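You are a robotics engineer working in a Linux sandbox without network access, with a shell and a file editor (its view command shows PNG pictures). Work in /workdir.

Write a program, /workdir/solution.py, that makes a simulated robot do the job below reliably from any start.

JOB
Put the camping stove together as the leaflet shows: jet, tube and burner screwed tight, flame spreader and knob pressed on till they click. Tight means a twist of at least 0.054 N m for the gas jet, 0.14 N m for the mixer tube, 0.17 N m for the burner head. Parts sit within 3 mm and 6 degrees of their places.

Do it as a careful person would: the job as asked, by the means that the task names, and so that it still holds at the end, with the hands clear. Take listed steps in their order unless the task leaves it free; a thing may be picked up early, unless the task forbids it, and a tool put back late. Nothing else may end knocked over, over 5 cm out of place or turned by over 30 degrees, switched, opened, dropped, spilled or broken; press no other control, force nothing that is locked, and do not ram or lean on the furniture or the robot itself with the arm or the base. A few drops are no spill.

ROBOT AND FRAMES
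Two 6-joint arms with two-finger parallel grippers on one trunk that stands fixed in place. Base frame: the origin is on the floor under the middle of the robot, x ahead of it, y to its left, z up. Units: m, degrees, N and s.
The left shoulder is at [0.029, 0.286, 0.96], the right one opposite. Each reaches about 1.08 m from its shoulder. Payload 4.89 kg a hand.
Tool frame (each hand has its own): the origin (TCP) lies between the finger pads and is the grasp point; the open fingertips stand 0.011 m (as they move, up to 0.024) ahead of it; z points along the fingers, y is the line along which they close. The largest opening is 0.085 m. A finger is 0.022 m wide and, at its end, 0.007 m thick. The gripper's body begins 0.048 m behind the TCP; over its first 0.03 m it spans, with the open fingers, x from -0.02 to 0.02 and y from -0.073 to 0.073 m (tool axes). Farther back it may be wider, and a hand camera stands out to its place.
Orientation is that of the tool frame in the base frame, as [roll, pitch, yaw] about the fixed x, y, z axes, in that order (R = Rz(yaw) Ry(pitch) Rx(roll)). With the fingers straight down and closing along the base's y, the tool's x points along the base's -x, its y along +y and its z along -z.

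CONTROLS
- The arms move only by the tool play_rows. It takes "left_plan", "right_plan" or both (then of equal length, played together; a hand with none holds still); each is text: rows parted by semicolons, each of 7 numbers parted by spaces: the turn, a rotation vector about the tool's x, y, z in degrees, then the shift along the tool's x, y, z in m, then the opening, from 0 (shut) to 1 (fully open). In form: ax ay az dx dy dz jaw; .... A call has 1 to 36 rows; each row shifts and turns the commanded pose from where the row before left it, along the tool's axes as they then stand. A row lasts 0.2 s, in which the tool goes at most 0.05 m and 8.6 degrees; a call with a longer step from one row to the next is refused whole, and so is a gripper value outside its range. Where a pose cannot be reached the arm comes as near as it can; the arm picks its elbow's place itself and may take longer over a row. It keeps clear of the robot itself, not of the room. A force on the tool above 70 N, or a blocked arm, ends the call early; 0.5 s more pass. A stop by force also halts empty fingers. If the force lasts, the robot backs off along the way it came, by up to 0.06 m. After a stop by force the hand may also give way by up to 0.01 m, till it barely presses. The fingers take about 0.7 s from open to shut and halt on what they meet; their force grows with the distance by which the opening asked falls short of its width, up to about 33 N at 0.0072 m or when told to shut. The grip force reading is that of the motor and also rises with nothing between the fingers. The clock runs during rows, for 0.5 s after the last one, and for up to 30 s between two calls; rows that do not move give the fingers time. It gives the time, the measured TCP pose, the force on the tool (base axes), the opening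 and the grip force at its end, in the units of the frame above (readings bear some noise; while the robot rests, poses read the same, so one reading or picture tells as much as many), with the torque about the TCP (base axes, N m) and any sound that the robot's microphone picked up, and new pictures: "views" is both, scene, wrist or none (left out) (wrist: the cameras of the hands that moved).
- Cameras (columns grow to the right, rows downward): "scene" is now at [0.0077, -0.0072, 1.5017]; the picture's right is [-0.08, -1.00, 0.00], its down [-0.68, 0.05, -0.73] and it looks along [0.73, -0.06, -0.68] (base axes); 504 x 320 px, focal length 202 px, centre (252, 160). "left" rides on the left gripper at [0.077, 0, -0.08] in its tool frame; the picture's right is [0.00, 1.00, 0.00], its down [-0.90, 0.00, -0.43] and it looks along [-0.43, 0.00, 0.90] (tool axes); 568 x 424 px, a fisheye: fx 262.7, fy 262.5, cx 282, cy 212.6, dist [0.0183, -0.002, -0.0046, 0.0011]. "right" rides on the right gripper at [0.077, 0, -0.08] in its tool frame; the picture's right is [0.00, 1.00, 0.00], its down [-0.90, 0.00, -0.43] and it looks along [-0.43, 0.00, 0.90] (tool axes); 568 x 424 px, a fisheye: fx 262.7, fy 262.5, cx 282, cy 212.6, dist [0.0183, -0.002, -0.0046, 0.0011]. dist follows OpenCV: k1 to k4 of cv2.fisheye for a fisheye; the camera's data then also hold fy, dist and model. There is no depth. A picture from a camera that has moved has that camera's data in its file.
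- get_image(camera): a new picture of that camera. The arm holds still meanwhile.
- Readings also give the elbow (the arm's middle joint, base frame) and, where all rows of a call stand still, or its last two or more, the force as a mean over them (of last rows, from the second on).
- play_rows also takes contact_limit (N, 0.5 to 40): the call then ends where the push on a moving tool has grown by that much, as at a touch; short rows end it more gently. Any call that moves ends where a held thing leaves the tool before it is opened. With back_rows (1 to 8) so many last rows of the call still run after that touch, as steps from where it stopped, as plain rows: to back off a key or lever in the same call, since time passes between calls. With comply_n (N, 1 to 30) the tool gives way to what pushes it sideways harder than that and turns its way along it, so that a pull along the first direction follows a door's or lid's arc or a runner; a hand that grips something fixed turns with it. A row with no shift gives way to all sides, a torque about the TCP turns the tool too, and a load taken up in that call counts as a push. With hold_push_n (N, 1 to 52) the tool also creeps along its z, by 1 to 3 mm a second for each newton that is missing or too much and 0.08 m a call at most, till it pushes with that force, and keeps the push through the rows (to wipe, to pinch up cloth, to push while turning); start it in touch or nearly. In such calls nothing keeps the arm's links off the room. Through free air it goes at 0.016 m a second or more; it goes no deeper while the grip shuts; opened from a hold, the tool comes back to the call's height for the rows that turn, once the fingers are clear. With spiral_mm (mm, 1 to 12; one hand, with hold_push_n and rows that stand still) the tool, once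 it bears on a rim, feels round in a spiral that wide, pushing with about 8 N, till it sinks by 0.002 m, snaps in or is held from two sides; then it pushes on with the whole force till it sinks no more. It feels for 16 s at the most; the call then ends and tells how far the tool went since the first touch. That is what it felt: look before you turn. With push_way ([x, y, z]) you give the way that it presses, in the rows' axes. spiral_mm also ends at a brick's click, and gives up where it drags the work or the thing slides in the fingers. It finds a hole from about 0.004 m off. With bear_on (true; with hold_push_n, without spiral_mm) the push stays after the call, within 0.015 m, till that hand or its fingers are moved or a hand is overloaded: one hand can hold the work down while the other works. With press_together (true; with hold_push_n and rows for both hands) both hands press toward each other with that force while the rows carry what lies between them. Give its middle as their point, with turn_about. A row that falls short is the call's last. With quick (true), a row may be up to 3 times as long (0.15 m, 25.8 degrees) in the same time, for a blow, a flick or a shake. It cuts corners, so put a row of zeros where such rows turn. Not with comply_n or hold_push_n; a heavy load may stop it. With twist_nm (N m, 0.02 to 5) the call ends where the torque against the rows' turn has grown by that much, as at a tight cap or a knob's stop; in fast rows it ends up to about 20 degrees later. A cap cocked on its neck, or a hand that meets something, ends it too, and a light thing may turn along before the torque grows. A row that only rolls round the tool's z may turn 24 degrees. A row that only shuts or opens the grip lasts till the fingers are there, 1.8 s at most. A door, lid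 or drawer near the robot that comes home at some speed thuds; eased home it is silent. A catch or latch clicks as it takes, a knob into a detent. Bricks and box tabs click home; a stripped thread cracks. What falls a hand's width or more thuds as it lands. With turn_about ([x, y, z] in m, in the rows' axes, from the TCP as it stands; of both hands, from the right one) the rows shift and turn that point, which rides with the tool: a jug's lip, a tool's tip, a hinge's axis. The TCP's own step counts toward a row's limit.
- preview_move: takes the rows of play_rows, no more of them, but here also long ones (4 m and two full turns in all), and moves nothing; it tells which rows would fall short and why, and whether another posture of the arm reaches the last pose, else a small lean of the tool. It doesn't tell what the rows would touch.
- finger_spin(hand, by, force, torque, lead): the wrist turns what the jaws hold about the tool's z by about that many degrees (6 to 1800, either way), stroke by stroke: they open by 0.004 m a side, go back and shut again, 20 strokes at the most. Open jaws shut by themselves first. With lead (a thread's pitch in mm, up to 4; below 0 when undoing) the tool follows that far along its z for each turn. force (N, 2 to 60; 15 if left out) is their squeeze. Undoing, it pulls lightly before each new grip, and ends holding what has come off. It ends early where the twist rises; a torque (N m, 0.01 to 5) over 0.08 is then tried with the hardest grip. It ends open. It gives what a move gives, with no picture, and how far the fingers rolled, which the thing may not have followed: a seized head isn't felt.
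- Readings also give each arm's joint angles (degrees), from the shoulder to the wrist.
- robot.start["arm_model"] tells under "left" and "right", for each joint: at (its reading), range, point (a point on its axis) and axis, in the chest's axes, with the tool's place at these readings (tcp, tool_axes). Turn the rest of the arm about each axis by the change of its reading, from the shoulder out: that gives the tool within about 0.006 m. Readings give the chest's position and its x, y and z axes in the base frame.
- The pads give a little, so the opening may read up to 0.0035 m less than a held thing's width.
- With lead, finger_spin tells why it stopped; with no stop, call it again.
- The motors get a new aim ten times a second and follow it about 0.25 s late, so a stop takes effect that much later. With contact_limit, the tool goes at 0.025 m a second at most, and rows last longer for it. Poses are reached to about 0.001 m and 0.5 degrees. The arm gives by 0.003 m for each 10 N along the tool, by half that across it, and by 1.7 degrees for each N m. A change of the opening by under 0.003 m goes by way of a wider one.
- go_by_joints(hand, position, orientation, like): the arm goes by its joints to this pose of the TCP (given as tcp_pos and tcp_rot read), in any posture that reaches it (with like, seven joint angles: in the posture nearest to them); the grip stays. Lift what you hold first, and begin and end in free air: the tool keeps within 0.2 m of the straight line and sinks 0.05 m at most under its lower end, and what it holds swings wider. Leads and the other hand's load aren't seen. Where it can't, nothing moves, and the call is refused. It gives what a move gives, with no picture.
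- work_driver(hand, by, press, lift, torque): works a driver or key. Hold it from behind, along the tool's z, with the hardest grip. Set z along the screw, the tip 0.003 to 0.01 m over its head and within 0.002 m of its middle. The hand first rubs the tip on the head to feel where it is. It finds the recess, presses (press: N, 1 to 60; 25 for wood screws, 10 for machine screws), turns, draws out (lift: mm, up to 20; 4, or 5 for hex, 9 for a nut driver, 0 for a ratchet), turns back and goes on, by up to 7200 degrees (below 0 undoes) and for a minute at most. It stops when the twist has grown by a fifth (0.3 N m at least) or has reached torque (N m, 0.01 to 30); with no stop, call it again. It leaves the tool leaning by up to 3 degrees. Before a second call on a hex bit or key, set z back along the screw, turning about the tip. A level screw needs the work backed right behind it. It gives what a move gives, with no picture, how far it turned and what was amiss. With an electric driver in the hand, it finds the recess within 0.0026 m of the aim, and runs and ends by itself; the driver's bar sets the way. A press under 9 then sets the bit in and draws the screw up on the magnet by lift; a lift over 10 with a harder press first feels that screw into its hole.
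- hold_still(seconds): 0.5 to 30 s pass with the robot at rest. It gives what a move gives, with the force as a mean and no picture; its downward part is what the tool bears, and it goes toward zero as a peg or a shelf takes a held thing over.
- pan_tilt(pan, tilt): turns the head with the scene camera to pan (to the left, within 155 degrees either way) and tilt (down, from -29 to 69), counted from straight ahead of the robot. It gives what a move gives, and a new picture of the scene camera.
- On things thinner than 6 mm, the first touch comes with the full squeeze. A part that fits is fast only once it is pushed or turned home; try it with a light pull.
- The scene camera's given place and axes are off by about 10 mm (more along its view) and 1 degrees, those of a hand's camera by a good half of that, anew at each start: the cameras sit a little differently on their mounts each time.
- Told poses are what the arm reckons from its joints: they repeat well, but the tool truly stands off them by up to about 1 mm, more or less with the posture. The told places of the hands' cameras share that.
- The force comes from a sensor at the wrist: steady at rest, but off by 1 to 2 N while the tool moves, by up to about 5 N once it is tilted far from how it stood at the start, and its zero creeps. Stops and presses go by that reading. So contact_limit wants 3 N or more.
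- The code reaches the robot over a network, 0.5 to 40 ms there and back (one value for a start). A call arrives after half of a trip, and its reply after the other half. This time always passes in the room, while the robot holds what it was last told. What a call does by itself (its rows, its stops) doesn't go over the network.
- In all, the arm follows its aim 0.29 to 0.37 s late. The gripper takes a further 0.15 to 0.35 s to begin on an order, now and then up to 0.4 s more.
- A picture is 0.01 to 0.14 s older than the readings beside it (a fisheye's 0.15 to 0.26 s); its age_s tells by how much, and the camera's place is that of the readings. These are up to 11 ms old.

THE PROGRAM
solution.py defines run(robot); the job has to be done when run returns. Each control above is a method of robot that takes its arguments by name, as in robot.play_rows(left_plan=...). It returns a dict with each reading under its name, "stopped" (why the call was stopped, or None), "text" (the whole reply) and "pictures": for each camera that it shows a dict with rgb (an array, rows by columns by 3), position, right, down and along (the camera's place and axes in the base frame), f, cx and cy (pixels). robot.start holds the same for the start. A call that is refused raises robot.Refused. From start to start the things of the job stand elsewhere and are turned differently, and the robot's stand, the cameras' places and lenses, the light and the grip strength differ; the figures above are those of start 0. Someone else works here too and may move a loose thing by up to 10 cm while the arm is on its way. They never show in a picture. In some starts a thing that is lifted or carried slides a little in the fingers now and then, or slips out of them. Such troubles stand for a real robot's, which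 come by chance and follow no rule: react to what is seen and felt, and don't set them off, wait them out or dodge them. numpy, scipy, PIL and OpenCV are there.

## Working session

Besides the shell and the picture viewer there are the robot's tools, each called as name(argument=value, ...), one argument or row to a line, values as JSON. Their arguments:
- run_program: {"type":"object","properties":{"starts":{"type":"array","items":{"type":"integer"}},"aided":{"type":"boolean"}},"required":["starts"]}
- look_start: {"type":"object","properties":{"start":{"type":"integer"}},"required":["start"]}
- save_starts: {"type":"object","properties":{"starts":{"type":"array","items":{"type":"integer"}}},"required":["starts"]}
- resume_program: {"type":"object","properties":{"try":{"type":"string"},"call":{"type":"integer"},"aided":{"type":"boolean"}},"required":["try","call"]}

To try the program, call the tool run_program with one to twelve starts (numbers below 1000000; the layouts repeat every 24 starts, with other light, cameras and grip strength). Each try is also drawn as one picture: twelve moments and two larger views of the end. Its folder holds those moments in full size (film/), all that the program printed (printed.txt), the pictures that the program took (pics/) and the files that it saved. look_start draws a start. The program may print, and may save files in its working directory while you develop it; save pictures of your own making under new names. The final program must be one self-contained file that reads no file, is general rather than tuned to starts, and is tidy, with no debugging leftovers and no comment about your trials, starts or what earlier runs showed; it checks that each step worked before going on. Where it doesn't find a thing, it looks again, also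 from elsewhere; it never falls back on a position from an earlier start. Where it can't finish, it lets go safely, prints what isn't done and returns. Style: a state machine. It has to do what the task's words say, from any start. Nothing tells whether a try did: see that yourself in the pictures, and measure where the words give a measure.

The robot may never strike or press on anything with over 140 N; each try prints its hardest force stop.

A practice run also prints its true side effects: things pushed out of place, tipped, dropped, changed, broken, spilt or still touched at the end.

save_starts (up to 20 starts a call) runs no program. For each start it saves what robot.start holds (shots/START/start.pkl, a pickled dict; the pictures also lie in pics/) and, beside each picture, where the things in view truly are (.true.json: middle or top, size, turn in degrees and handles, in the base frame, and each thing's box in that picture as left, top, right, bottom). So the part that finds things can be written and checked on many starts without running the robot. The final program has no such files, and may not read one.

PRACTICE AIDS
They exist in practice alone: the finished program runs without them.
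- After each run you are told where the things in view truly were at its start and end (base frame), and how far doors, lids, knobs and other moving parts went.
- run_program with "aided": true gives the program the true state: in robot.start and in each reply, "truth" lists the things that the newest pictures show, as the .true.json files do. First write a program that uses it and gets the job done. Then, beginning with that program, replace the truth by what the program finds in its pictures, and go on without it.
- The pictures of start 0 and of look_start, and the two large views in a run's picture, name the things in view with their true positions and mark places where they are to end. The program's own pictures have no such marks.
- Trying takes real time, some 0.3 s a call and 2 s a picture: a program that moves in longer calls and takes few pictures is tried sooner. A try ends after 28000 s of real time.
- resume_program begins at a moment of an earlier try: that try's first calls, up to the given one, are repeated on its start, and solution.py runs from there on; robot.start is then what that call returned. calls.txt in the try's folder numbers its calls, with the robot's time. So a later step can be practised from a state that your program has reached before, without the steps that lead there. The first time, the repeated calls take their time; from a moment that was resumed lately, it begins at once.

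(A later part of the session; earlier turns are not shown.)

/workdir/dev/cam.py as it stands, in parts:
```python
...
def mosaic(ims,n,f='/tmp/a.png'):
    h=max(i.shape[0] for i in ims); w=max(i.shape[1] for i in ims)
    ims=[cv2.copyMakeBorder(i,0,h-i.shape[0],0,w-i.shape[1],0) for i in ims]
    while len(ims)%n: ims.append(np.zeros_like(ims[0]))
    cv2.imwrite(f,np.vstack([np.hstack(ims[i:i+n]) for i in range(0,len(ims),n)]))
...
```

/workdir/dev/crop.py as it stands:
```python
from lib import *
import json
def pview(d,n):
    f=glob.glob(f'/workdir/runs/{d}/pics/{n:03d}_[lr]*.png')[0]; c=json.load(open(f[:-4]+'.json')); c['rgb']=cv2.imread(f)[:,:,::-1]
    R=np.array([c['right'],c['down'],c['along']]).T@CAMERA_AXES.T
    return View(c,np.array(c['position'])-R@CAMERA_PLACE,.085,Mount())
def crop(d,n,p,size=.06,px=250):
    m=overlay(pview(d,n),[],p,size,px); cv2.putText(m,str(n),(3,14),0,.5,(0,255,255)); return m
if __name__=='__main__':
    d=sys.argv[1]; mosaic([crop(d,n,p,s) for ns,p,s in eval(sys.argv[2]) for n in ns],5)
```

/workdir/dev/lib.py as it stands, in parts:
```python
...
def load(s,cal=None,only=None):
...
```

```bash
cd /workdir; n=$(grep -n "^class Job" solution.py | cut -d: -f1); sed -n "$n,\$p" solution.py | grep -n "def insert" ; awk '/def insert/{f=1} f{print; c++} c>150{exit}' solution.py
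```

```text
121:    def insert(self):
    def insert(self):
        """Sets the part on its place on the stove, trying round about where it doesn't go on at once."""
        socket, bench, before = self.move.socket, self.bench, self.bench.stove
        put = self.peck(socket, lambda: self.move.put.shifted(before, bench.stove))
        self.let_go(put, (socket.rim - socket.loose) * MM)
        bench.loose[self.step] = put.thing
        return self.check if socket is self.step else self.choose

    def check(self):
        """Looks whether the part is on its place, and sees to it that it is fast."""
        step = self.step
        if not self.is_seated(self.look_at(self.place().middle)):
            raise Trouble(f'the {step.part.name} is not on its place')
        if not self.fast and (step.twist or step.clicks):
            return self.screw if step.twist else self.press
        self.bench.mark_done(step)
        self.forget_fastening()
        self.touched, self.setbacks, self.moves = False, 0, 0
        return self.choose

    def screw(self):
        """Runs the part down its thread stroke by stroke, and tightens it."""
        step, bench = self.step, self.bench
        strokes = plan_strokes(bench.stove.carry(step.place(step.seat)), self.arms, bench.terrain(step), self.arm)
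        if not strokes:
            raise Trouble(f'no way to turn the {step.part.name}')
        arm, start, stroke = strokes
        start = self.take_over(arm, start)
        centre, left_over = start.thing.p, (step.loose - step.seat) * MM
        self.go(hover(start.at), start.opening)
        self.strains, idle_twists = 0, []
        while not self.tight:
            if self.turned > THREAD_TURN + 720 * (1 + self.setbacks):
                raise Trouble(f'the {step.part.name} does not get tight')
            at = start.at.moved(left_over * max(1 - self.turned / THREAD_TURN, 0) * UP)
            idle_twists.append(arm.twist(centre))
            self.take(Stop(start.thing, at, start.opening))
            bears = self.stroke(centre, stroke, np.median(idle_twists))
            self.turned += arm.roll(arm.aim) - arm.roll(at)
            if bears and self.turned < THREAD_TURN / 3:
                raise Trouble(f'the {step.part.name} binds before it is home')
            self.tight = bears
            if not self.tight:
                arm.release(start.opening, 1.5 * MM)
                arm.swing(arm.roll(at) - arm.roll(arm.aim), centre)
        self.let_go(start, 0, pressed=3 * MM)
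        return self.check

    def press(self):
        """Takes hold of the part again and pushes it home."""
        step, bench = self.step, self.bench
        thing = bench.stove.carry(step.place(step.loose))
        move = plan_move(thing, [thing], self.arms, bench.terrain(step), self.arm)
        if not move:
            raise Trouble(f'no way to press the {step.part.name}')
        stop = self.take_over(move.arm, move.pick)
        self.go(hover(stop.at), stop.opening)
        self.take(stop)
        for push in (8, 16, 28):
            self.arm.follow([], rest=6, **self.arm.pushing(push))
            if self.fast:
                break
        self.let_go(stop, 0, pressed=push * 0.3 * MM)
        if not self.fast:
            raise Trouble(f'the {step.part.name} does not click')
        return self.check

    def recover(self):
        """Gets the hand empty and clear, then starts afresh from what is to be seen."""
        arm = self.arm
        arm.aim = arm.pose()
        arm.follow([], rest=3)
        holding, width = self.held, float(arm.read('width'))
        if self.bench:
            self.bench.mishaps.append(arm.aim)
        if holding and arm.holds(holding.shape) and self.setbacks <= MOST_SETBACKS:
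            arm.move(hover(arm.aim, 0.5), step=0.008)
            self.put(self.move.pick)
        elif self.bench:
            self.let_go(Stop(None, arm.aim, min(width + 0.008, FULL_OPENING)), 0.02)
        return self.finish if self.setbacks >= MOST_SETBACKS else self.survey

    def finish(self):
        self.go(self.arm.home, FULL_OPENING)

    # ---- what the states are made of

    def forget_fastening(self):
        self.turned, self.tight = 0, False
        for arm in self.arms:
            arm.clicked = False

    def take_turn(self, arm):
        """Sends the other arm out of the way."""
        if arm is not self.arm:
            self.go(self.arm.home, FULL_OPENING)
            self.arm = arm

    def take_over(self, arm, stop):
        """Gives an arm the work at a stop on the stove; gives that stop as the arm's own camera sees it."""
        before = self.bench.stove
        if arm is not self.arm:
            self.take_turn(arm)
            self.bench.refit_stove(self.look_at(stop.thing.middle))
        return stop.shifted(before, self.bench.stove)

    def go(self, goal, opening=None, rest=1):
        """Takes the tool to a pose, over all that is in the way."""
        arm = self.arm
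        if not self.bench:
            arm.opening = opening
            arm.move(goal, rest=rest)
        elif self.held:
            arm.follow(route(arm, goal, self.bench.terrain(self.step), self.held.shape.width, self.held, 0.022), rest)
            self.check_grip(self.held.shape)
        else:
            poses = route(arm, goal, self.bench.terrain(), max(opening, arm.opening))
            arm.follow(poses, rest, opening=opening)

    def look_at(self, point):
        """Pictures of a place from three sides."""
        arm = self.arm
        rolls = np.array([-120, 0, 120]) * (1 if arm.roll(arm.aim) < 0 else -1)
        at = viewpoint(arm, point, self.bench.terrain())
        if not at:
            raise Trouble('no way to look there')
        self.go(arm.posed(at.p, at.axis, rolls[0]), FULL_OPENING)
        return arm.look_round(rolls)

    def place(self):
        """Where this step's part should be by now, once it is on the stove."""
        step = self.step
        return self.bench.stove.carry(step.place(step.seat if self.fast else (step.seat + step.loose) / 2))

    def is_seated(self, views):
        self.bench.refit_stove(views)
        return self.bench.is_seated(self.step, self.place(), views, self.setbacks)

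    def plan(self, arms, roughly=False):
        """The next move of this step's part: onto the stove, or else to where it can be taken better."""
        bench, step = self.bench, self.step
        if step.part is SUPPORT:
            return (choose_support if roughly else plan_support)(bench, step, arms, self.arm)
        thing, goal, terrain = bench.loose[step], bench.stove.carry(step.place(step.loose)), bench.terrain(step)
        move = plan_move(thing, [goal], arms, terrain, self.arm)
        if move:
            move.socket = step
        if roughly or move and move.cost < FAIR_COST:
            return move
        move = plan_set_down(thing, goal, arms, terrain, self.arm, move.cost if move else np.inf) or move
        if not move and step.part is JET and angle_between(thing.axis, -UP) < 45:
```

```bash
cd /workdir; sed -n '1697,1816p;1973,2120p' solution.py
```

```text
class Job:
    """The state machine: each state is a method that returns the next one."""

    def __init__(self, robot):
        self.arms = [Arm(robot, 'left'), Arm(robot, 'right')]
        self.arm = self.arms[0]     # the arm at work
        self.bench = None
        self.move = None            # the move under way
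        self.held = None            # the part in the hand, in the tool's frame
        self.touched = False        # whether the part of this step has been in the hand
        self.turned = 0             # how many degrees it has been screwed in
        self.strains = 0            # how often the twist on it was over what is asked
        self.tight = False
        self.setbacks = self.moves = self.sweeps = 0

    def run(self):
        state = self.begin
        while state:
            try:
                state = state()
            except Exception as trouble:    # whatever went wrong, the hand has to get clear
                print(f'{state.__name__}: {trouble}')
                self.setbacks += 1
                if state == self.finish:
                    break
                state = self.finish if self.setbacks > MOST_SETBACKS + 1 else self.recover
        undone = [step.part.name for step in STEPS if not self.bench or step not in self.bench.done]
        print('Not done: ' + ', '.join(undone) if undone else 'The stove is put together.')

    @property
    def step(self):
        return STEPS[len(self.bench.done)]

    @property
    def fast(self):
        """Whether this step's part is screwed tight or has clicked."""
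        return self.tight or self.step.clicks and any(arm.clicked for arm in self.arms)

    # ---- states

    def begin(self):
        for arm in self.arms:
            arm.move(arm.home)
        return self.survey

    def survey(self):
        """Looks over the whole table for the stove and the loose parts."""
        views = []
        for arm in self.arms:
            self.take_turn(arm)
            for (x, y), way in zip(STATIONS[self.sweeps % len(STATIONS)], (1, -1)):
                self.go(arm.posed(np.array([x, y * arm.sign - 0.03, STATION_HEIGHT]), -UP, -120 * way), FULL_OPENING)
                views += arm.look_round((-120 * way, 0, 120 * way))
        self.sweeps += 1
        self.bench = self.bench or first_sight(views, self.arms)
        self.bench.find_stove(views)
        close = self.look_at(self.place().middle) if self.touched else []
        if self.step.part.round:
            self.bench.find_parts(views + close, self.step if self.touched else None)
        else:
            self.bench.find_supports(views + close)
        if close and self.is_seated(close):
            self.bench.loose[self.step] = self.place()
        return self.choose

    def choose(self):
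        """Takes up the next step and picks the arm that looks at its part."""
        if len(self.bench.done) == len(STEPS):
            return self.finish
        if self.step not in self.bench.loose:
            raise Trouble(f'the {self.step.part.name} is not to be seen')
        if self.bench.is_placed(self.step):
            return self.check
        self.move = self.plan(self.arms, roughly=True)
        place = self.bench.loose[self.step].p
        nearer = min(self.arms, key=lambda arm: np.linalg.norm(arm.shoulder - place))
        self.take_turn(self.move.arm if self.move else nearer)
        return self.inspect

    def inspect(self):
        """Looks closely at the part and plans its move."""
        self.moves += 1
        if self.moves > MOST_MOVES:
            print(f'inspect: no headway with the {self.step.part.name}')
            return self.finish
        if not self.bench.refit(self.step, self.look_at(self.bench.loose[self.step].middle), self.setbacks):
            raise Trouble(f'the {self.step.part.name} is no longer where it was')
        if self.bench.is_placed(self.step):
            return self.check
        self.move = self.plan(self.arms)
        if not self.move:
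            raise Trouble(f'no way to take the {self.step.part.name}')
        if self.move.arm is not self.arm and self.moves > 1:
            self.move = self.plan([self.arm]) or self.move
        if self.move.arm is not self.arm:
            self.take_turn(self.move.arm)
            return self.inspect
        return self.pick

    def pick(self):
        """Takes the part and lifts it."""
        pick, arm = self.move.pick, self.arm
        self.go(hover(pick.at), pick.opening, rest=3)
        if not self.bench.still_there(pick.thing, arm.look()) and self.moves < MOST_MOVES / 2:
            return self.inspect
        self.forget_fastening()
        self.touched = True
        self.take(pick)
        drift = arm.pose().see(pick.at)
        self.held = pick.at.see(pick.thing).moved(drift.p * (1, 0, 1), turn_of(drift.R) * (0, 1, 0), np.zeros(3))
        arm.move(hover(arm.aim), step=0.008)
        self.check_grip(pick.thing.shape)
        return self.insert if self.move.socket else self.set_down

    def set_down(self):
        """Leaves the part where it can be taken anew."""
        self.put(self.move.put)
        self.bench.loose[self.step] = self.move.put.thing
        return self.choose

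    def take(self, stop):
        """Lowers the open fingers round a part and shuts them."""
        arm, part = self.arm, stop.thing.shape
        if np.linalg.norm(arm.aim.p - stop.at.p) > HOVER / 2:
            arm.settle(hover(stop.at, 0.8))
            arm.feel(arm.aim.moved(stop.at.p - hover(stop.at, 0.8).p), force=7)
        else:
            arm.settle(stop.at)
        if np.linalg.norm(arm.pose().p - stop.at.p) > 2.5 * MM:
            raise Trouble(f'something is in the way at the {part.name}')
        if part is FALLEN_SUPPORT:
            arm.feel(hover(stop.at, -0.1), force=4)
        arm.grip(max(part.width - part.squeeze, 0))
        self.check_grip(part)

    def check_grip(self, part):
        if not self.arm.holds(part):
            raise Trouble(f'the {part.name} is not in the hand')

    def holding_at(self, put, rise):
        """The tool's pose that has the held part a height over its goal."""
        part = put.at.carry(self.held)
        turn = np.degrees(np.cross(part.axis, put.thing.axis))
        return put.at.moved(put.thing.p - part.p + rise * UP, turn, part.p)

    def height_over(self, put):
        return self.arm.pose().carry(self.held).p[2] - put.thing.p[2]

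    def lower(self, put, rise, offset=0, aimed=np.inf):
        """Lowers the held part onto its goal, and on while it gives but is higher than aimed; gives the push on it."""
        arm = self.arm
        arm.settle(self.holding_at(put, rise).moved(offset), self.held.p)
        idle, height = arm.read('wrist_force'), np.inf
        for force in (5, 8, 8, 8):
            arm.feel(arm.aim.moved(-(self.height_over(put) + 4 * MM) * UP), force)
            self.check_grip(self.held.shape)
            before, height = height, self.height_over(put)
            if height < aimed or height > before - 1.5 * MM:
                break
        return arm.read('wrist_force') - idle

    def put(self, stop):
        """Sets the held part down on the table, or a support in its holder."""
        self.go(self.holding_at(stop, HOVER))
        if stop.thing.shape is SUPPORT:
            self.peck(STEPS[-1], lambda: stop)
        else:
            self.lower(stop, 0.02)
            if self.height_over(stop) > 0.012:
                raise Trouble(f'something is under the {self.held.shape.name}')
        self.let_go(stop, 0)

    def line_up(self, put, rise):
        """Brings the held part a height over its goal, and looks how it sits in the hand and where the stove is."""
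        arm, bench = self.arm, self.bench
        over, views = self.holding_at(put, rise), []
        for at in (other_side(arm, over, self.held, bench.terrain(self.step)), over):
            self.go(at, rest=3)
            views.append(arm.look())
        if self.held.shape is not SUPPORT:
            self.held = in_hand(self.held, views)
        for view in views:
            view.mask(view.hand.carry(self.held))
        if np.linalg.norm((put.thing.p - bench.stove.p)[:2]) < 0.09:
            bench.refit_stove(views)

    def show(self):
        """Has the other hand look how a support sits between the pads; their own camera has it edge on."""
        arm, other = self.arms[::self.arm.sign]
        spot, down = self.bench.board.p + (-0.09, -0.1 * arm.sign, 0.13), np.diag([-1, 1, -1])
        self.go(pose(spot + (0, 0.029 * arm.sign, 0.034), spin(-40 * arm.sign, 'x') @ down))
        other.move(pose(spot + (0, -0.073 * arm.sign, 0.13), spin(90 * arm.sign) @ down), rest=3)
        view = other.look()
        other.move(other.home)
        view.ride_on(arm.pose(), SUPPORT.width)
        self.held = in_hand(self.held, [view])

    def peck(self, socket, aim):
        """Lowers the held part into the place that `aim` gives.

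        Where it sticks, it is tried again the way it was pushed, or else round about.
        """
        rise, depth = (socket.rim - socket.loose + 3) * MM, (socket.stuck - socket.loose) * MM
        offsets, pushed = list(PECKS), False
        for count in range(len(PECKS) + 8):
            if count % 5 == 0:
                if self.held.shape is SUPPORT and (count or self.setbacks):
                    self.show()
                self.line_up(aim(), rise + 9 * MM)
                put, inside = aim(), depth - 3 * MM
                if socket.part in (JET, SUPPORT):
                    rim = self.feel_rim(put, rise + 9 * MM)
                    if rim < depth - 4 * MM:
                        raise Trouble(f'the {self.held.shape.name} sits askew in the hand')
                    rise, inside = max(rise, rim + 3 * MM), rim - depth / 2
            offset = offset + 0.6 * MM * unit(push * (1, 1, 0)) if pushed else offsets.pop(0)
            push = self.lower(put, rise, offset, inside)
            if self.height_over(put) < inside:
                return put
            pushed = np.hypot(*push[:2]) > 1.2 and count % 5 < 4
            self.rise_to(put, rise)
            if not offsets:
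                break
        raise Trouble(f'the {self.held.shape.name} does not go in')

    def feel_rim(self, put, rise):
        """The height at which the held part touches beside its hole, however it may have slid in the fingers."""
        heights = []
        for side in (5 * MM, -5 * MM):
            self.lower(put, rise, side * self.arm.aim.R[:, 1])
            heights.append(self.height_over(put))
            self.rise_to(put, max(rise, heights[-1] + 3 * MM))
        return max(heights)

    def rise_to(self, put, rise):
        self.arm.move(self.arm.aim.moved((rise - self.height_over(put)) * UP), step=0.01, rest=0)

    def let_go(self, stop, clear, pressed=MM):
        """Opens the fingers and draws them up, past a height over the place."""
        arm, held, self.held = self.arm, self.held, None
        arm.release(stop.opening, pressed)
        if held and held.shape is FALLEN_SUPPORT:
            arm.move(arm.aim.moved(-0.02 * arm.aim.axis), step=0.012, rest=0)
        arm.move(hover(arm.aim, max(1, clear / HOVER + 0.3)), step=0.012)

    def stroke(self, centre, degrees, idle):
        """Turns the gripped part: fast till it bears, then bit by bit. Tells whether it is tight.

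        That takes one twist well over what is asked or, as the pads may slip before, several that are a little over.
        """
        arm, asked = self.arm, self.step.twist
        end = arm.roll(arm.aim) + degrees
        while end - arm.roll(arm.aim) > 4:
            if not arm.swing(end - arm.roll(arm.aim), centre, twist_nm=min(asked, 0.08), **arm.pushing(4)):
                break
            for count in range(int((end - arm.roll(arm.aim)) / 3)):
                arm.swing(3, centre, rest=2, **arm.pushing(5 + 75 * asked))
                share = (arm.twist(centre) - idle - TWIST_NOISE) / asked
                self.strains += share > 1.15
                if share > 1.6 or self.strains > 3:
                    return True
                if count > 7 and share < 0.7:
                    break
        return False


def run(robot):
    Job(robot).run()
```

```bash
cd /workdir/dev; export OMP_NUM_THREADS=1; python - <<'E'
import json,glob,numpy as np
for s in (3374,4342):
    print(s)
    fs=sorted(glob.glob(f'/workdir/runs/038_start{s}/pics/*_[lr]*.json'))
    out=[]
    for f in fs:
        c=json.load(open(f)); n=f.split('/')[-1][:5]
        out.append(f"{n}:{c['position'][0]:.2f},{c['position'][1]:.2f},{c['position'][2]:.2f}")
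    print(len(out)); 
    print(' '.join(o.split(':')[0] for o in out))
E
```

```text
3374
150
000_l 000_r 006_l 008_l 011_l 014_l 017_l 019_l 025_r 027_r 030_r 033_r 036_r 038_r 042_r 044_r 047_r 050_r 070_l 073_l 075_l 079_l 081_l 083_l 089_r 091_r 093_r 097_r 099_r 101_r 105_r 107_r 109_r 113_r 115_r 117_r 120_r 129_r 131_r 143_r 145_r 148_r 152_l 155_l 157_l 159_l 170_l 173_l 185_l 187_l 189_l 192_l 194_l 196_l 199_l 206_l 209_l 228_l 230_l 232_l 280_l 282_l 284_l 288_l 290_l 292_l 294_l 304_l 306_l 315_l 317_l 319_l 367_l 369_l 371_l 374_l 376_l 378_l 380_l 388_l 390_l 401_l 403_l 405_l 408_l 411_l 413_l 415_l 422_l 424_l 433_l 435_l 437_l 441_r 443_r 445_r 447_r 458_r 460_r 471_r 473_r 475_r 530_r 532_r 534_r 537_r 539_r 541_r 543_r 551_r 553_r 561_r 563_r 565_r 568_r 570_r 572_r 574_r 584_r 586_r 595_r 597_r 599_r 602_r 604_r 606_r 608_r 614_r 616_r 638_r 640_r 642_r 645_r 647_r 649_r 651_r 658_r 661_r 680_r 682_r 684_r 687_r 689_r 691_r 693_r 699_r 701_r 719_r 721_r 723_r
4342
169
000_l 000_r 006_l 008_l 011_l 014_l 017_l 019_l 025_r 027_r 030_r 033_r 036_r 038_r 044_l 046_l 049_l 057_l 059_l 062_l 065_l 068_l 070_l 076_r 078_r 080_r 084_r 086_r 088_r 092_r 094_r 096_r 099_r 110_r 113_r 123_r 125_r 127_r 132_l 134_l 137_l 139_l 149_l 152_l 164_l 166_l 168_l 171_l 173_l 176_l 178_l 187_l 189_l 214_l 216_l 218_l 268_l 270_l 272_l 276_r 279_r 281_r 283_r 292_r 295_r 306_r 308_r 310_r 370_r 372_r 374_r 379_l 381_l 383_l 385_l 395_l 398_l 409_l 411_l 413_l 416_l 418_l 420_l 423_l 431_l 433_l 441_l 443_l 445_l 450_r 452_r 454_r 456_r 465_r 467_r 477_r 479_r 481_r 533_r 535_r 537_r 542_l 544_l 546_l 548_l 566_l 568_l 570_l 573_l 583_l 585_l 596_l 598_l 600_l 605_r 607_r 609_r 611_r 621_r 623_r 634_r 636_r 639_r 642_r 644_r 646_r 648_r 654_r 656_r 681_r 683_r 685_r 688_r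 690_r 692_r 694_r 703_r 705_r 722_r 724_r 726_r 729_r 731_r 733_r 735_r 751_l 753_l 755_l 758_l 760_l 762_l 767_r 769_r 771_r 774_r 776_r 778_r 781_r 783_r 785_r 788_r 790_r 792_r 795_r 802_r 804_r 824_r 826_r 828_r
```

```bash
cd /workdir/dev; export OMP_NUM_THREADS=1; python - <<'E'
from crop import *
def full(d,n):
    f=glob.glob(f'/workdir/runs/{d}/pics/{n:03d}_[lr]*.png')[0]; m=cv2.imread(f)[:,:,::-1].copy(); m=cv2.resize(m[:,72:496],(400,400)); cv2.putText(m,f'{d[-4:]} {n}',(3,14),0,.5,(0,255,255)); return m
ims=[full('038_start3374',n) for n in (50,101,115)]+[full('038_start4342',n) for n in (735,778,790)]
mosaic(ims,3)
E
```

```text
(no output)
```

View /tmp/a.png

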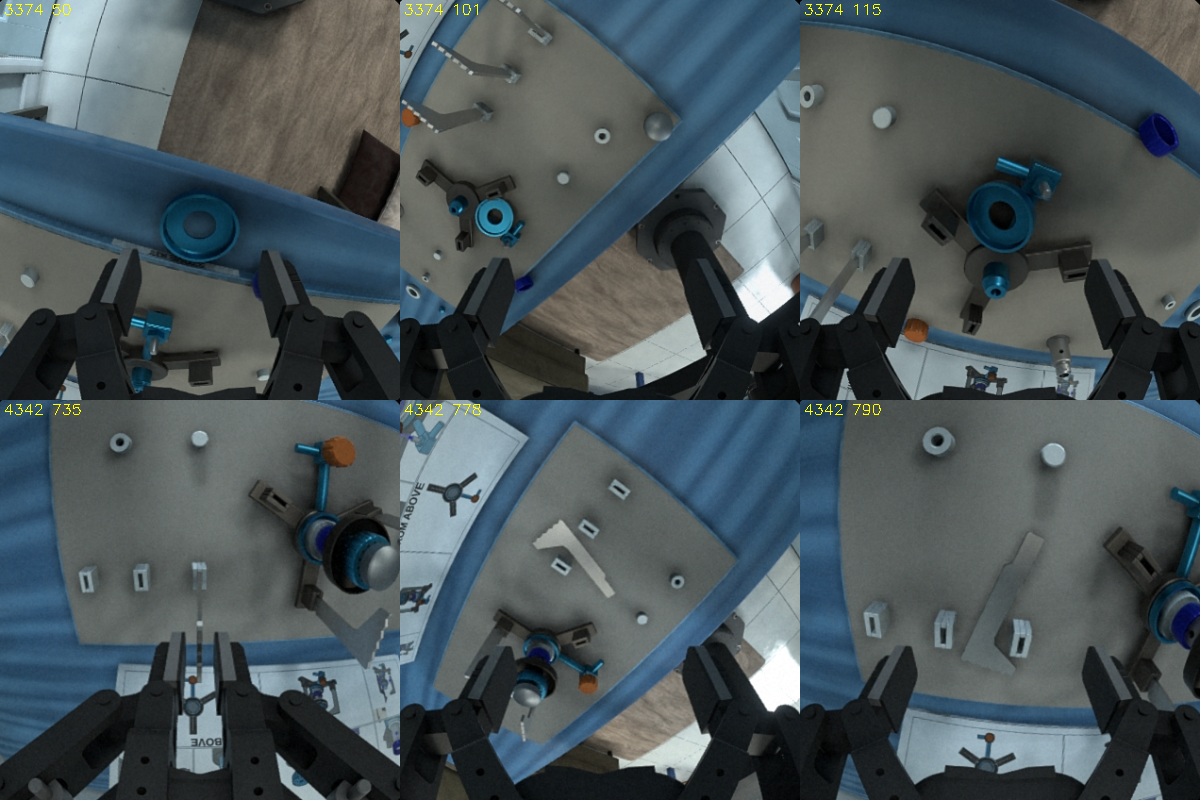

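run_program(
  starts=[4566,4812,5055,5296,5537,5779],
)

```text
start 4566: the program ran to its end; ended at 1285 s after 643 calls; force stops 0; side effects: none; picture: runs/039_start4566/film.png
truly, at the start (base frame, m): pot support middle [0.882, -0.111, 0.805], turned 180.0 degrees; pot support middle [0.882, -0.163, 0.805], turned 180.0 degrees; pot support middle [0.882, -0.215, 0.805], turned 180.0 degrees; priming dish middle [0.84, 0.329, 0.744], turned -170.0 degrees; wick ring middle [0.675, 0.2, 0.745], turned -70.0 degrees; air collar middle [0.688, 0.137, 0.754], turned -83.0 degrees; wind guard middle [0.805, 0.164, 0.76], turned 103.0 degrees; gas jet middle [0.854, 0.257, 0.749], turned 51.0 degrees; mixer tube middle [0.768, 0.289, 0.751], turned -32.0 degrees; burner head middle [0.704, -0.149, 0.766], turned 159.0 degrees; flame spreader middle [0.798, -0.287, 0.751], turned 142.0 degrees; valve knob middle [0.824, -0.187, 0.76], turned 89.0 degrees
truly, at the end (base frame, m): pot support middle [0.807, -0.041, 0.816], turned -121.0 degrees; pot support middle [0.806, 0.039, 0.816], turned 119.0 degrees; pot support middle [0.876, 0.0, 0.816], turned -1.0 degrees; priming dish middle [0.83, -0.001, 0.771], turned 165.0 degrees; wick ring middle [0.83, -0.001, 0.774], turned -89.0 degrees; air collar middle [0.83, 0.0, 0.791], turned -106.0 degrees; wind guard middle [0.83, -0.001, 0.822], turned 132.0 degrees; mixer tube middle [0.83, -0.001, 0.804], turned -49.0 degrees; burner head middle [0.83, -0.001, 0.83], turned 149.0 degrees; flame spreader middle [0.83, -0.001, 0.847], turned 164.0 degrees; valve knob middle [0.752, 0.0, 0.783], turned 110.0 degrees; door middle [0.2, -0.672, 0.999], turned to 0.0 degrees (shut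 0.0, open 100.0)
truly, parts that move: door turns from 0 (shut) to 100 (open) degrees: 0 at the start, 0 to 0 on the way, 0 at the end
The stove is put together.

start 4812: the program ran to its end; ended at 1271 s after 658 calls; force stops 0; side effects: none; picture: runs/039_start4812/film.png
truly, at the start (base frame, m): pot support middle [0.882, -0.161, 0.805], turned 180.0 degrees; pot support middle [0.882, -0.213, 0.805], turned 180.0 degrees; pot support middle [0.882, -0.265, 0.805], turned 180.0 degrees; priming dish middle [0.695, 0.274, 0.744], turned -64.0 degrees; wick ring middle [0.675, 0.036, 0.745], turned -19.0 degrees; air collar middle [0.687, 0.11, 0.754], turned 120.0 degrees; wind guard middle [0.86, 0.082, 0.76], turned 104.0 degrees; gas jet middle [0.76, 0.195, 0.76], turned 176.0 degrees; mixer tube middle [0.861, 0.158, 0.774], turned 82.0 degrees; burner head middle [0.799, -0.338, 0.755], turned 128.0 degrees; flame spreader middle [0.653, -0.118, 0.751], turned -139.0 degrees; valve knob middle [0.947, -0.193, 0.76], turned 98.0 degrees; stove base middle [0.824, -0.05, 0.77], turned -90.0 degrees; stove kit board middle [0.825, -0.05, 0.754], turned -90.0 degrees
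truly, at the end (base frame, m): pot support middle [0.807, -0.089, 0.816], turned -122.0 degrees; pot support middle [0.811, -0.009, 0.816], turned 118.0 degrees; pot support middle [0.877, -0.05, 0.816], turned -1.0 degrees; priming dish middle [0.831, -0.05, 0.771], turned -82.0 degrees; wick ring middle [0.832, -0.05, 0.774], turned -37.0 degrees; air collar middle [0.831, -0.049, 0.791], turned -116.0 degrees; wind guard middle [0.832, -0.05, 0.822], turned 94.0 degrees; mixer tube middle [0.831, -0.05, 0.804], turned 74.0 degrees; burner head middle [0.831, -0.05, 0.83], turned 122.0 degrees; flame spreader middle [0.831, -0.05, 0.847], turned -138.0 degrees; valve knob middle [0.753, -0.047, 0.783], turned 119.0 degrees; door middle [0.2, -0.722, 0.999], turned to 0.0 degrees (shut 0.0, open 100.0)
truly, parts that move: door turns from 0 (shut) to 100 (open) degrees: 0 at the start, 0 to 0 on the way, 0 at the end
The stove is put together.

start 5055: the program ran to its end; ended at 1249 s after 630 calls; force stops 0; side effects: none; picture: runs/039_start5055/film.png
truly, at the start (base frame, m): pot support middle [0.882, -0.261, 0.805], turned 180.0 degrees; pot support middle [0.882, -0.313, 0.805], turned 180.0 degrees; pot support middle [0.882, -0.365, 0.805], turned 180.0 degrees; priming dish middle [0.676, -0.137, 0.75], turned 42.0 degrees; wick ring middle [0.752, 0.051, 0.756], turned 142.0 degrees; air collar middle [0.729, 0.149, 0.747], turned -35.0 degrees; wind guard middle [0.86, 0.132, 0.749], turned -79.0 degrees; gas jet middle [0.798, 0.079, 0.76], turned 170.0 degrees; mixer tube middle [0.771, -0.034, 0.774], turned 90.0 degrees; burner head middle [0.941, -0.157, 0.766], turned 105.0 degrees; flame spreader middle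 [0.671, -0.22, 0.751], turned 101.0 degrees; valve knob middle [0.727, -0.413, 0.749], turned -12.0 degrees; stove base middle [0.824, -0.15, 0.77], turned -90.0 degrees; stove kit board middle [0.825, -0.15, 0.754], turned -90.0 degrees
truly, at the end (base frame, m): pot support middle [0.806, -0.111, 0.816], turned 119.0 degrees; pot support middle [0.807, -0.191, 0.816], turned -121.0 degrees; priming dish middle [0.83, -0.15, 0.771], turned 54.0 degrees; wick ring middle [0.83, -0.15, 0.774], turned 114.0 degrees; air collar middle [0.83, -0.15, 0.791], turned -64.0 degrees; wind guard middle [0.83, -0.151, 0.822], turned -142.0 degrees; gas jet middle [0.83, -0.15, 0.792], turned 155.0 degrees; mixer tube middle [0.83, -0.15, 0.804], turned 83.0 degrees; burner head middle [0.83, -0.15, 0.83], turned 89.0 degrees; flame spreader middle [0.83, -0.15, 0.847], turned 104.0 degrees; valve knob middle [0.752, -0.149, 0.783], turned 88.0 degrees
The stove is put together.

start 5296: the program ran to its end; ended at 1253 s after 631 calls; force stops 0; side effects: none; picture: runs/039_start5296/film.png
truly, at the start (base frame, m): pot support middle [0.882, -0.111, 0.805], turned 180.0 degrees; pot support middle [0.882, -0.163, 0.805], turned 180.0 degrees; pot support middle [0.882, -0.215, 0.805], turned 180.0 degrees; priming dish middle [0.844, 0.352, 0.744], turned 51.0 degrees; wick ring middle [0.704, -0.009, 0.756], turned 119.0 degrees; air collar middle [0.83, -0.101, 0.758], turned 79.0 degrees; wind guard middle [0.728, 0.289, 0.749], turned 8.0 degrees; gas jet middle [0.681, 0.038, 0.749], turned -44.0 degrees; mixer tube middle [0.931, 0.156, 0.774], turned -132.0 degrees; burner head middle [0.858, -0.269, 0.755], turned 92.0 degrees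; flame spreader middle [0.737, -0.274, 0.751], turned -52.0 degrees; valve knob middle [0.948, -0.157, 0.76], turned -143.0 degrees; stove base middle [0.824, 0.0, 0.77], turned -90.0 degrees; stove kit board middle [0.825, 0.0, 0.754], turned -90.0 degrees
truly, at the end (base frame, m): pot support middle [0.806, -0.039, 0.816], turned -121.0 degrees; pot support middle [0.806, 0.04, 0.816], turned 118.0 degrees; pot support middle [0.874, -0.002, 0.816], turned -1.0 degrees; priming dish middle [0.829, 0.001, 0.771], turned 23.0 degrees; wick ring middle [0.828, 0.001, 0.774], turned 121.0 degrees; air collar middle [0.829, 0.001, 0.791], turned 85.0 degrees; wind guard middle [0.829, 0.001, 0.822], turned -67.0 degrees; mixer tube middle [0.829, 0.001, 0.804], turned -139.0 degrees; burner head middle [0.829, 0.001, 0.83], turned 41.0 degrees; flame spreader middle [0.829, 0.001, 0.847], turned -90.0 degrees; valve knob middle [0.751, 0.002, 0.783], turned 38.0 degrees; door middle [0.2, -0.672, 0.999], turned to 0.0 degrees (shut 0.0, open 100.0)
truly, parts that move: door turns from 0 (shut) to 100 (open) degrees: 0 at the start, 0 to 0 on the way, 0 at the end
The stove is put together.

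start 5537: the program ran to its end; ended at 1488 s after 718 calls; force stops 0; side effects: none; picture: runs/039_start5537/film.png
truly, at the start (base frame, m): pot support middle [0.932, -0.161, 0.805], turned 180.0 degrees; pot support middle [0.932, -0.213, 0.805], turned 180.0 degrees; pot support middle [0.932, -0.265, 0.805], turned 180.0 degrees; priming dish middle [0.73, 0.033, 0.751], turned 100.0 degrees; wick ring middle [0.828, 0.231, 0.745], turned 156.0 degrees; air collar middle [0.746, -0.059, 0.758], turned 136.0 degrees; wind guard middle [0.95, 0.075, 0.76], turned -90.0 degrees; gas jet middle [0.814, 0.124, 0.76], turned 144.0 degrees; mixer tube middle [0.752, 0.243, 0.763], turned -55.0 degrees; burner head middle [0.85, -0.224, 0.766], turned 174.0 degrees; flame spreader middle [0.829, -0.355, 0.751], turned -120.0 degrees; valve knob middle [0.729, -0.16, 0.749], turned 142.0 degrees
truly, at the end (base frame, m): pot support middle [0.926, -0.051, 0.816], turned 0.0 degrees; pot support middle [0.857, -0.089, 0.816], turned -120.0 degrees; pot support middle [0.857, -0.01, 0.816], turned 120.0 degrees; priming dish middle [0.881, -0.049, 0.771], turned 118.0 degrees; wick ring middle [0.881, -0.05, 0.774], turned 124.0 degrees; air collar middle [0.881, -0.049, 0.791], turned 132.0 degrees; wind guard middle [0.881, -0.049, 0.822], turned -115.0 degrees; mixer tube middle [0.881, -0.049, 0.804], turned -75.0 degrees; burner head middle [0.881, -0.049, 0.83], turned 155.0 degrees; flame spreader middle [0.881, -0.049, 0.847], turned -86.0 degrees; valve knob middle [0.803, -0.049, 0.783], turned 153.0 degrees; door middle [0.25, -0.722, 0.999], turned to 0.0 degrees (shut 0.0, open 100.0)
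truly, parts that move: door turns from 0 (shut) to 100 (open) degrees: 0 at the start, 0 to 0 on the way, 0 at the end
pick: the wick ring is not in the hand
The stove is put together.

start 5779: the program ran to its end; ended at 1358 s after 662 calls; force stops 0; side effects: none; picture: runs/039_start5779/film.png
truly, at the start (base frame, m): pot support middle [0.882, -0.111, 0.805], turned 180.0 degrees; pot support middle [0.882, -0.163, 0.805], turned 180.0 degrees; pot support middle [0.882, -0.215, 0.805], turned 180.0 degrees; priming dish middle [0.886, 0.167, 0.755], turned -125.0 degrees; wick ring middle [0.64, -0.121, 0.745], turned -24.0 degrees; air collar middle [0.673, 0.147, 0.747], turned -22.0 degrees; wind guard middle [0.932, 0.279, 0.749], turned -47.0 degrees; gas jet middle [0.724, 0.175, 0.76], turned -13.0 degrees; mixer tube middle [0.701, 0.074, 0.774], turned 54.0 degrees; burner head middle [0.786, -0.122, 0.766], turned -132.0 degrees; flame spreader middle [0.821, -0.295, 0.751], turned 95.0 degrees; valve knob middle [0.736, -0.196, 0.76], turned 81.0 degrees; stove base middle [0.824, 0.0, 0.77], turned -90.0 degrees
truly, at the end (base frame, m): pot support middle [0.805, -0.04, 0.816], turned -121.0 degrees; pot support middle [0.804, 0.039, 0.816], turned 119.0 degrees; pot support middle [0.873, 0.0, 0.816], turned -1.0 degrees; priming dish middle [0.826, 0.0, 0.771], turned -147.0 degrees; wick ring middle [0.827, 0.0, 0.774], turned -10.0 degrees; air collar middle [0.826, 0.0, 0.791], turned -34.0 degrees; wind guard middle [0.828, -0.001, 0.822], turned -129.0 degrees; mixer tube middle [0.827, 0.0, 0.804], turned 46.0 degrees; burner head middle [0.827, 0.0, 0.83], turned -143.0 degrees; flame spreader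 middle [0.827, 0.0, 0.847], turned 124.0 degrees; valve knob middle [0.749, 0.001, 0.783], turned 73.0 degrees; door middle [0.2, -0.672, 0.999], turned to 0.0 degrees (shut 0.0, open 100.0)
truly, parts that move: door turns from 0 (shut) to 100 (open) degrees: 0 at the start, 0 to 0 on the way, 0 at the end
inspect: the priming dish is no longer where it was
The stove is put together.
```

```bash
cd /workdir/dev; export OMP_NUM_THREADS=1; python - <<'E'
from crop import *
import glob
fs=sorted(glob.glob('/workdir/runs/039_start5055/pics/*_[lr]*.png'))[-3:]
ns=[int(f.split('/')[-1][:3]) for f in fs]
ims=[crop('039_start5055',n,(0.845,-0.15,0.81),0.19,400) for n in ns]
mosaic(ims,3)
fs=sorted(glob.glob('/workdir/runs/039_start5537/pics/*_[lr]*.png'))
print(' '.join(f.split('/')[-1][:5] for f in fs[:60]))
E
```

```text
000_l 000_r 006_l 008_l 011_l 014_l 017_l 019_l 025_r 027_r 029_r 033_r 035_r 038_r 042_r 044_r 047_r 050_r 061_r 063_r 074_r 077_r 079_r 084_l 087_l 089_l 091_l 108_l 110_l 112_l 116_l 118_l 120_l 125_r 128_r 130_r 133_r 135_r 138_r 141_r 143_r 146_r 151_l 153_l 155_l 158_l 165_l 168_l 180_l 182_l 184_l 187_l 189_l 192_l 194_l 201_l 203_l 226_l 229_l 231_l
```

View /tmp/a.png

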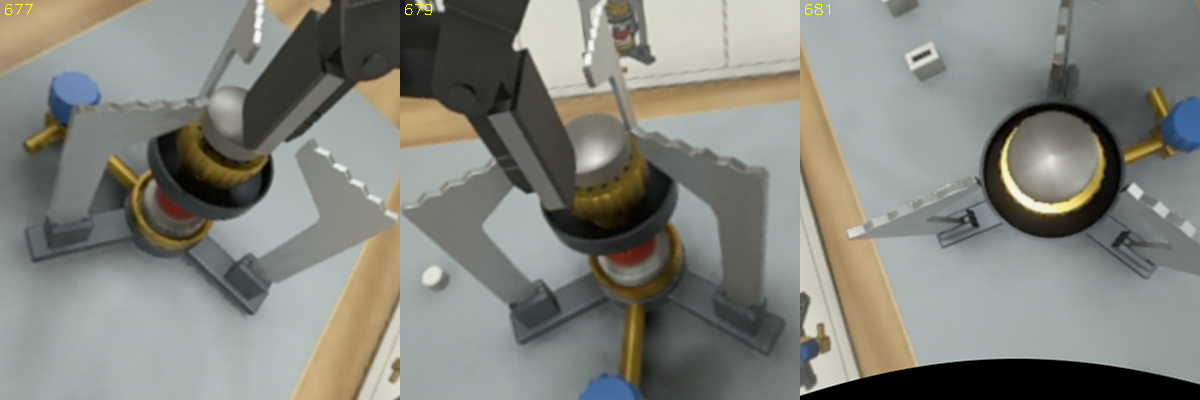

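```bash
cd /workdir/dev; export OMP_NUM_THREADS=1; python - <<'E'
from crop import *
ims=[crop('039_start5537',n,(0.828,0.231,0.745),0.2,300) for n in (89,91,110,112,151,153,155,158)]
mosaic(ims,4)
E
sed -n 80,104p /workdir/runs/039_start5537/calls.txt | tr '\n' ';'
```

```text
80 172.0 s play_rows;81 173.3 s play_rows;82 174.2 s play_rows;83 175.5 s play_rows;84 176.9 s play_rows;85 184.9 s play_rows;86 185.8 s play_rows;87 187.3 s play_rows;88 187.3 s get_image;89 189.8 s play_rows;90 189.8 s get_image;91 192.3 s play_rows;92 192.3 s get_image;93 195.7 s play_rows;94 197.1 s play_rows;95 197.1 s get_image;96 199.6 s play_rows;97 199.6 s get_image;98 202.1 s play_rows;99 202.1 s get_image;100 206.5 s play_rows;101 213.6 s play_rows;102 215.1 s play_rows;103 215.1 s get_image;104 217.6 s play_rows;
```

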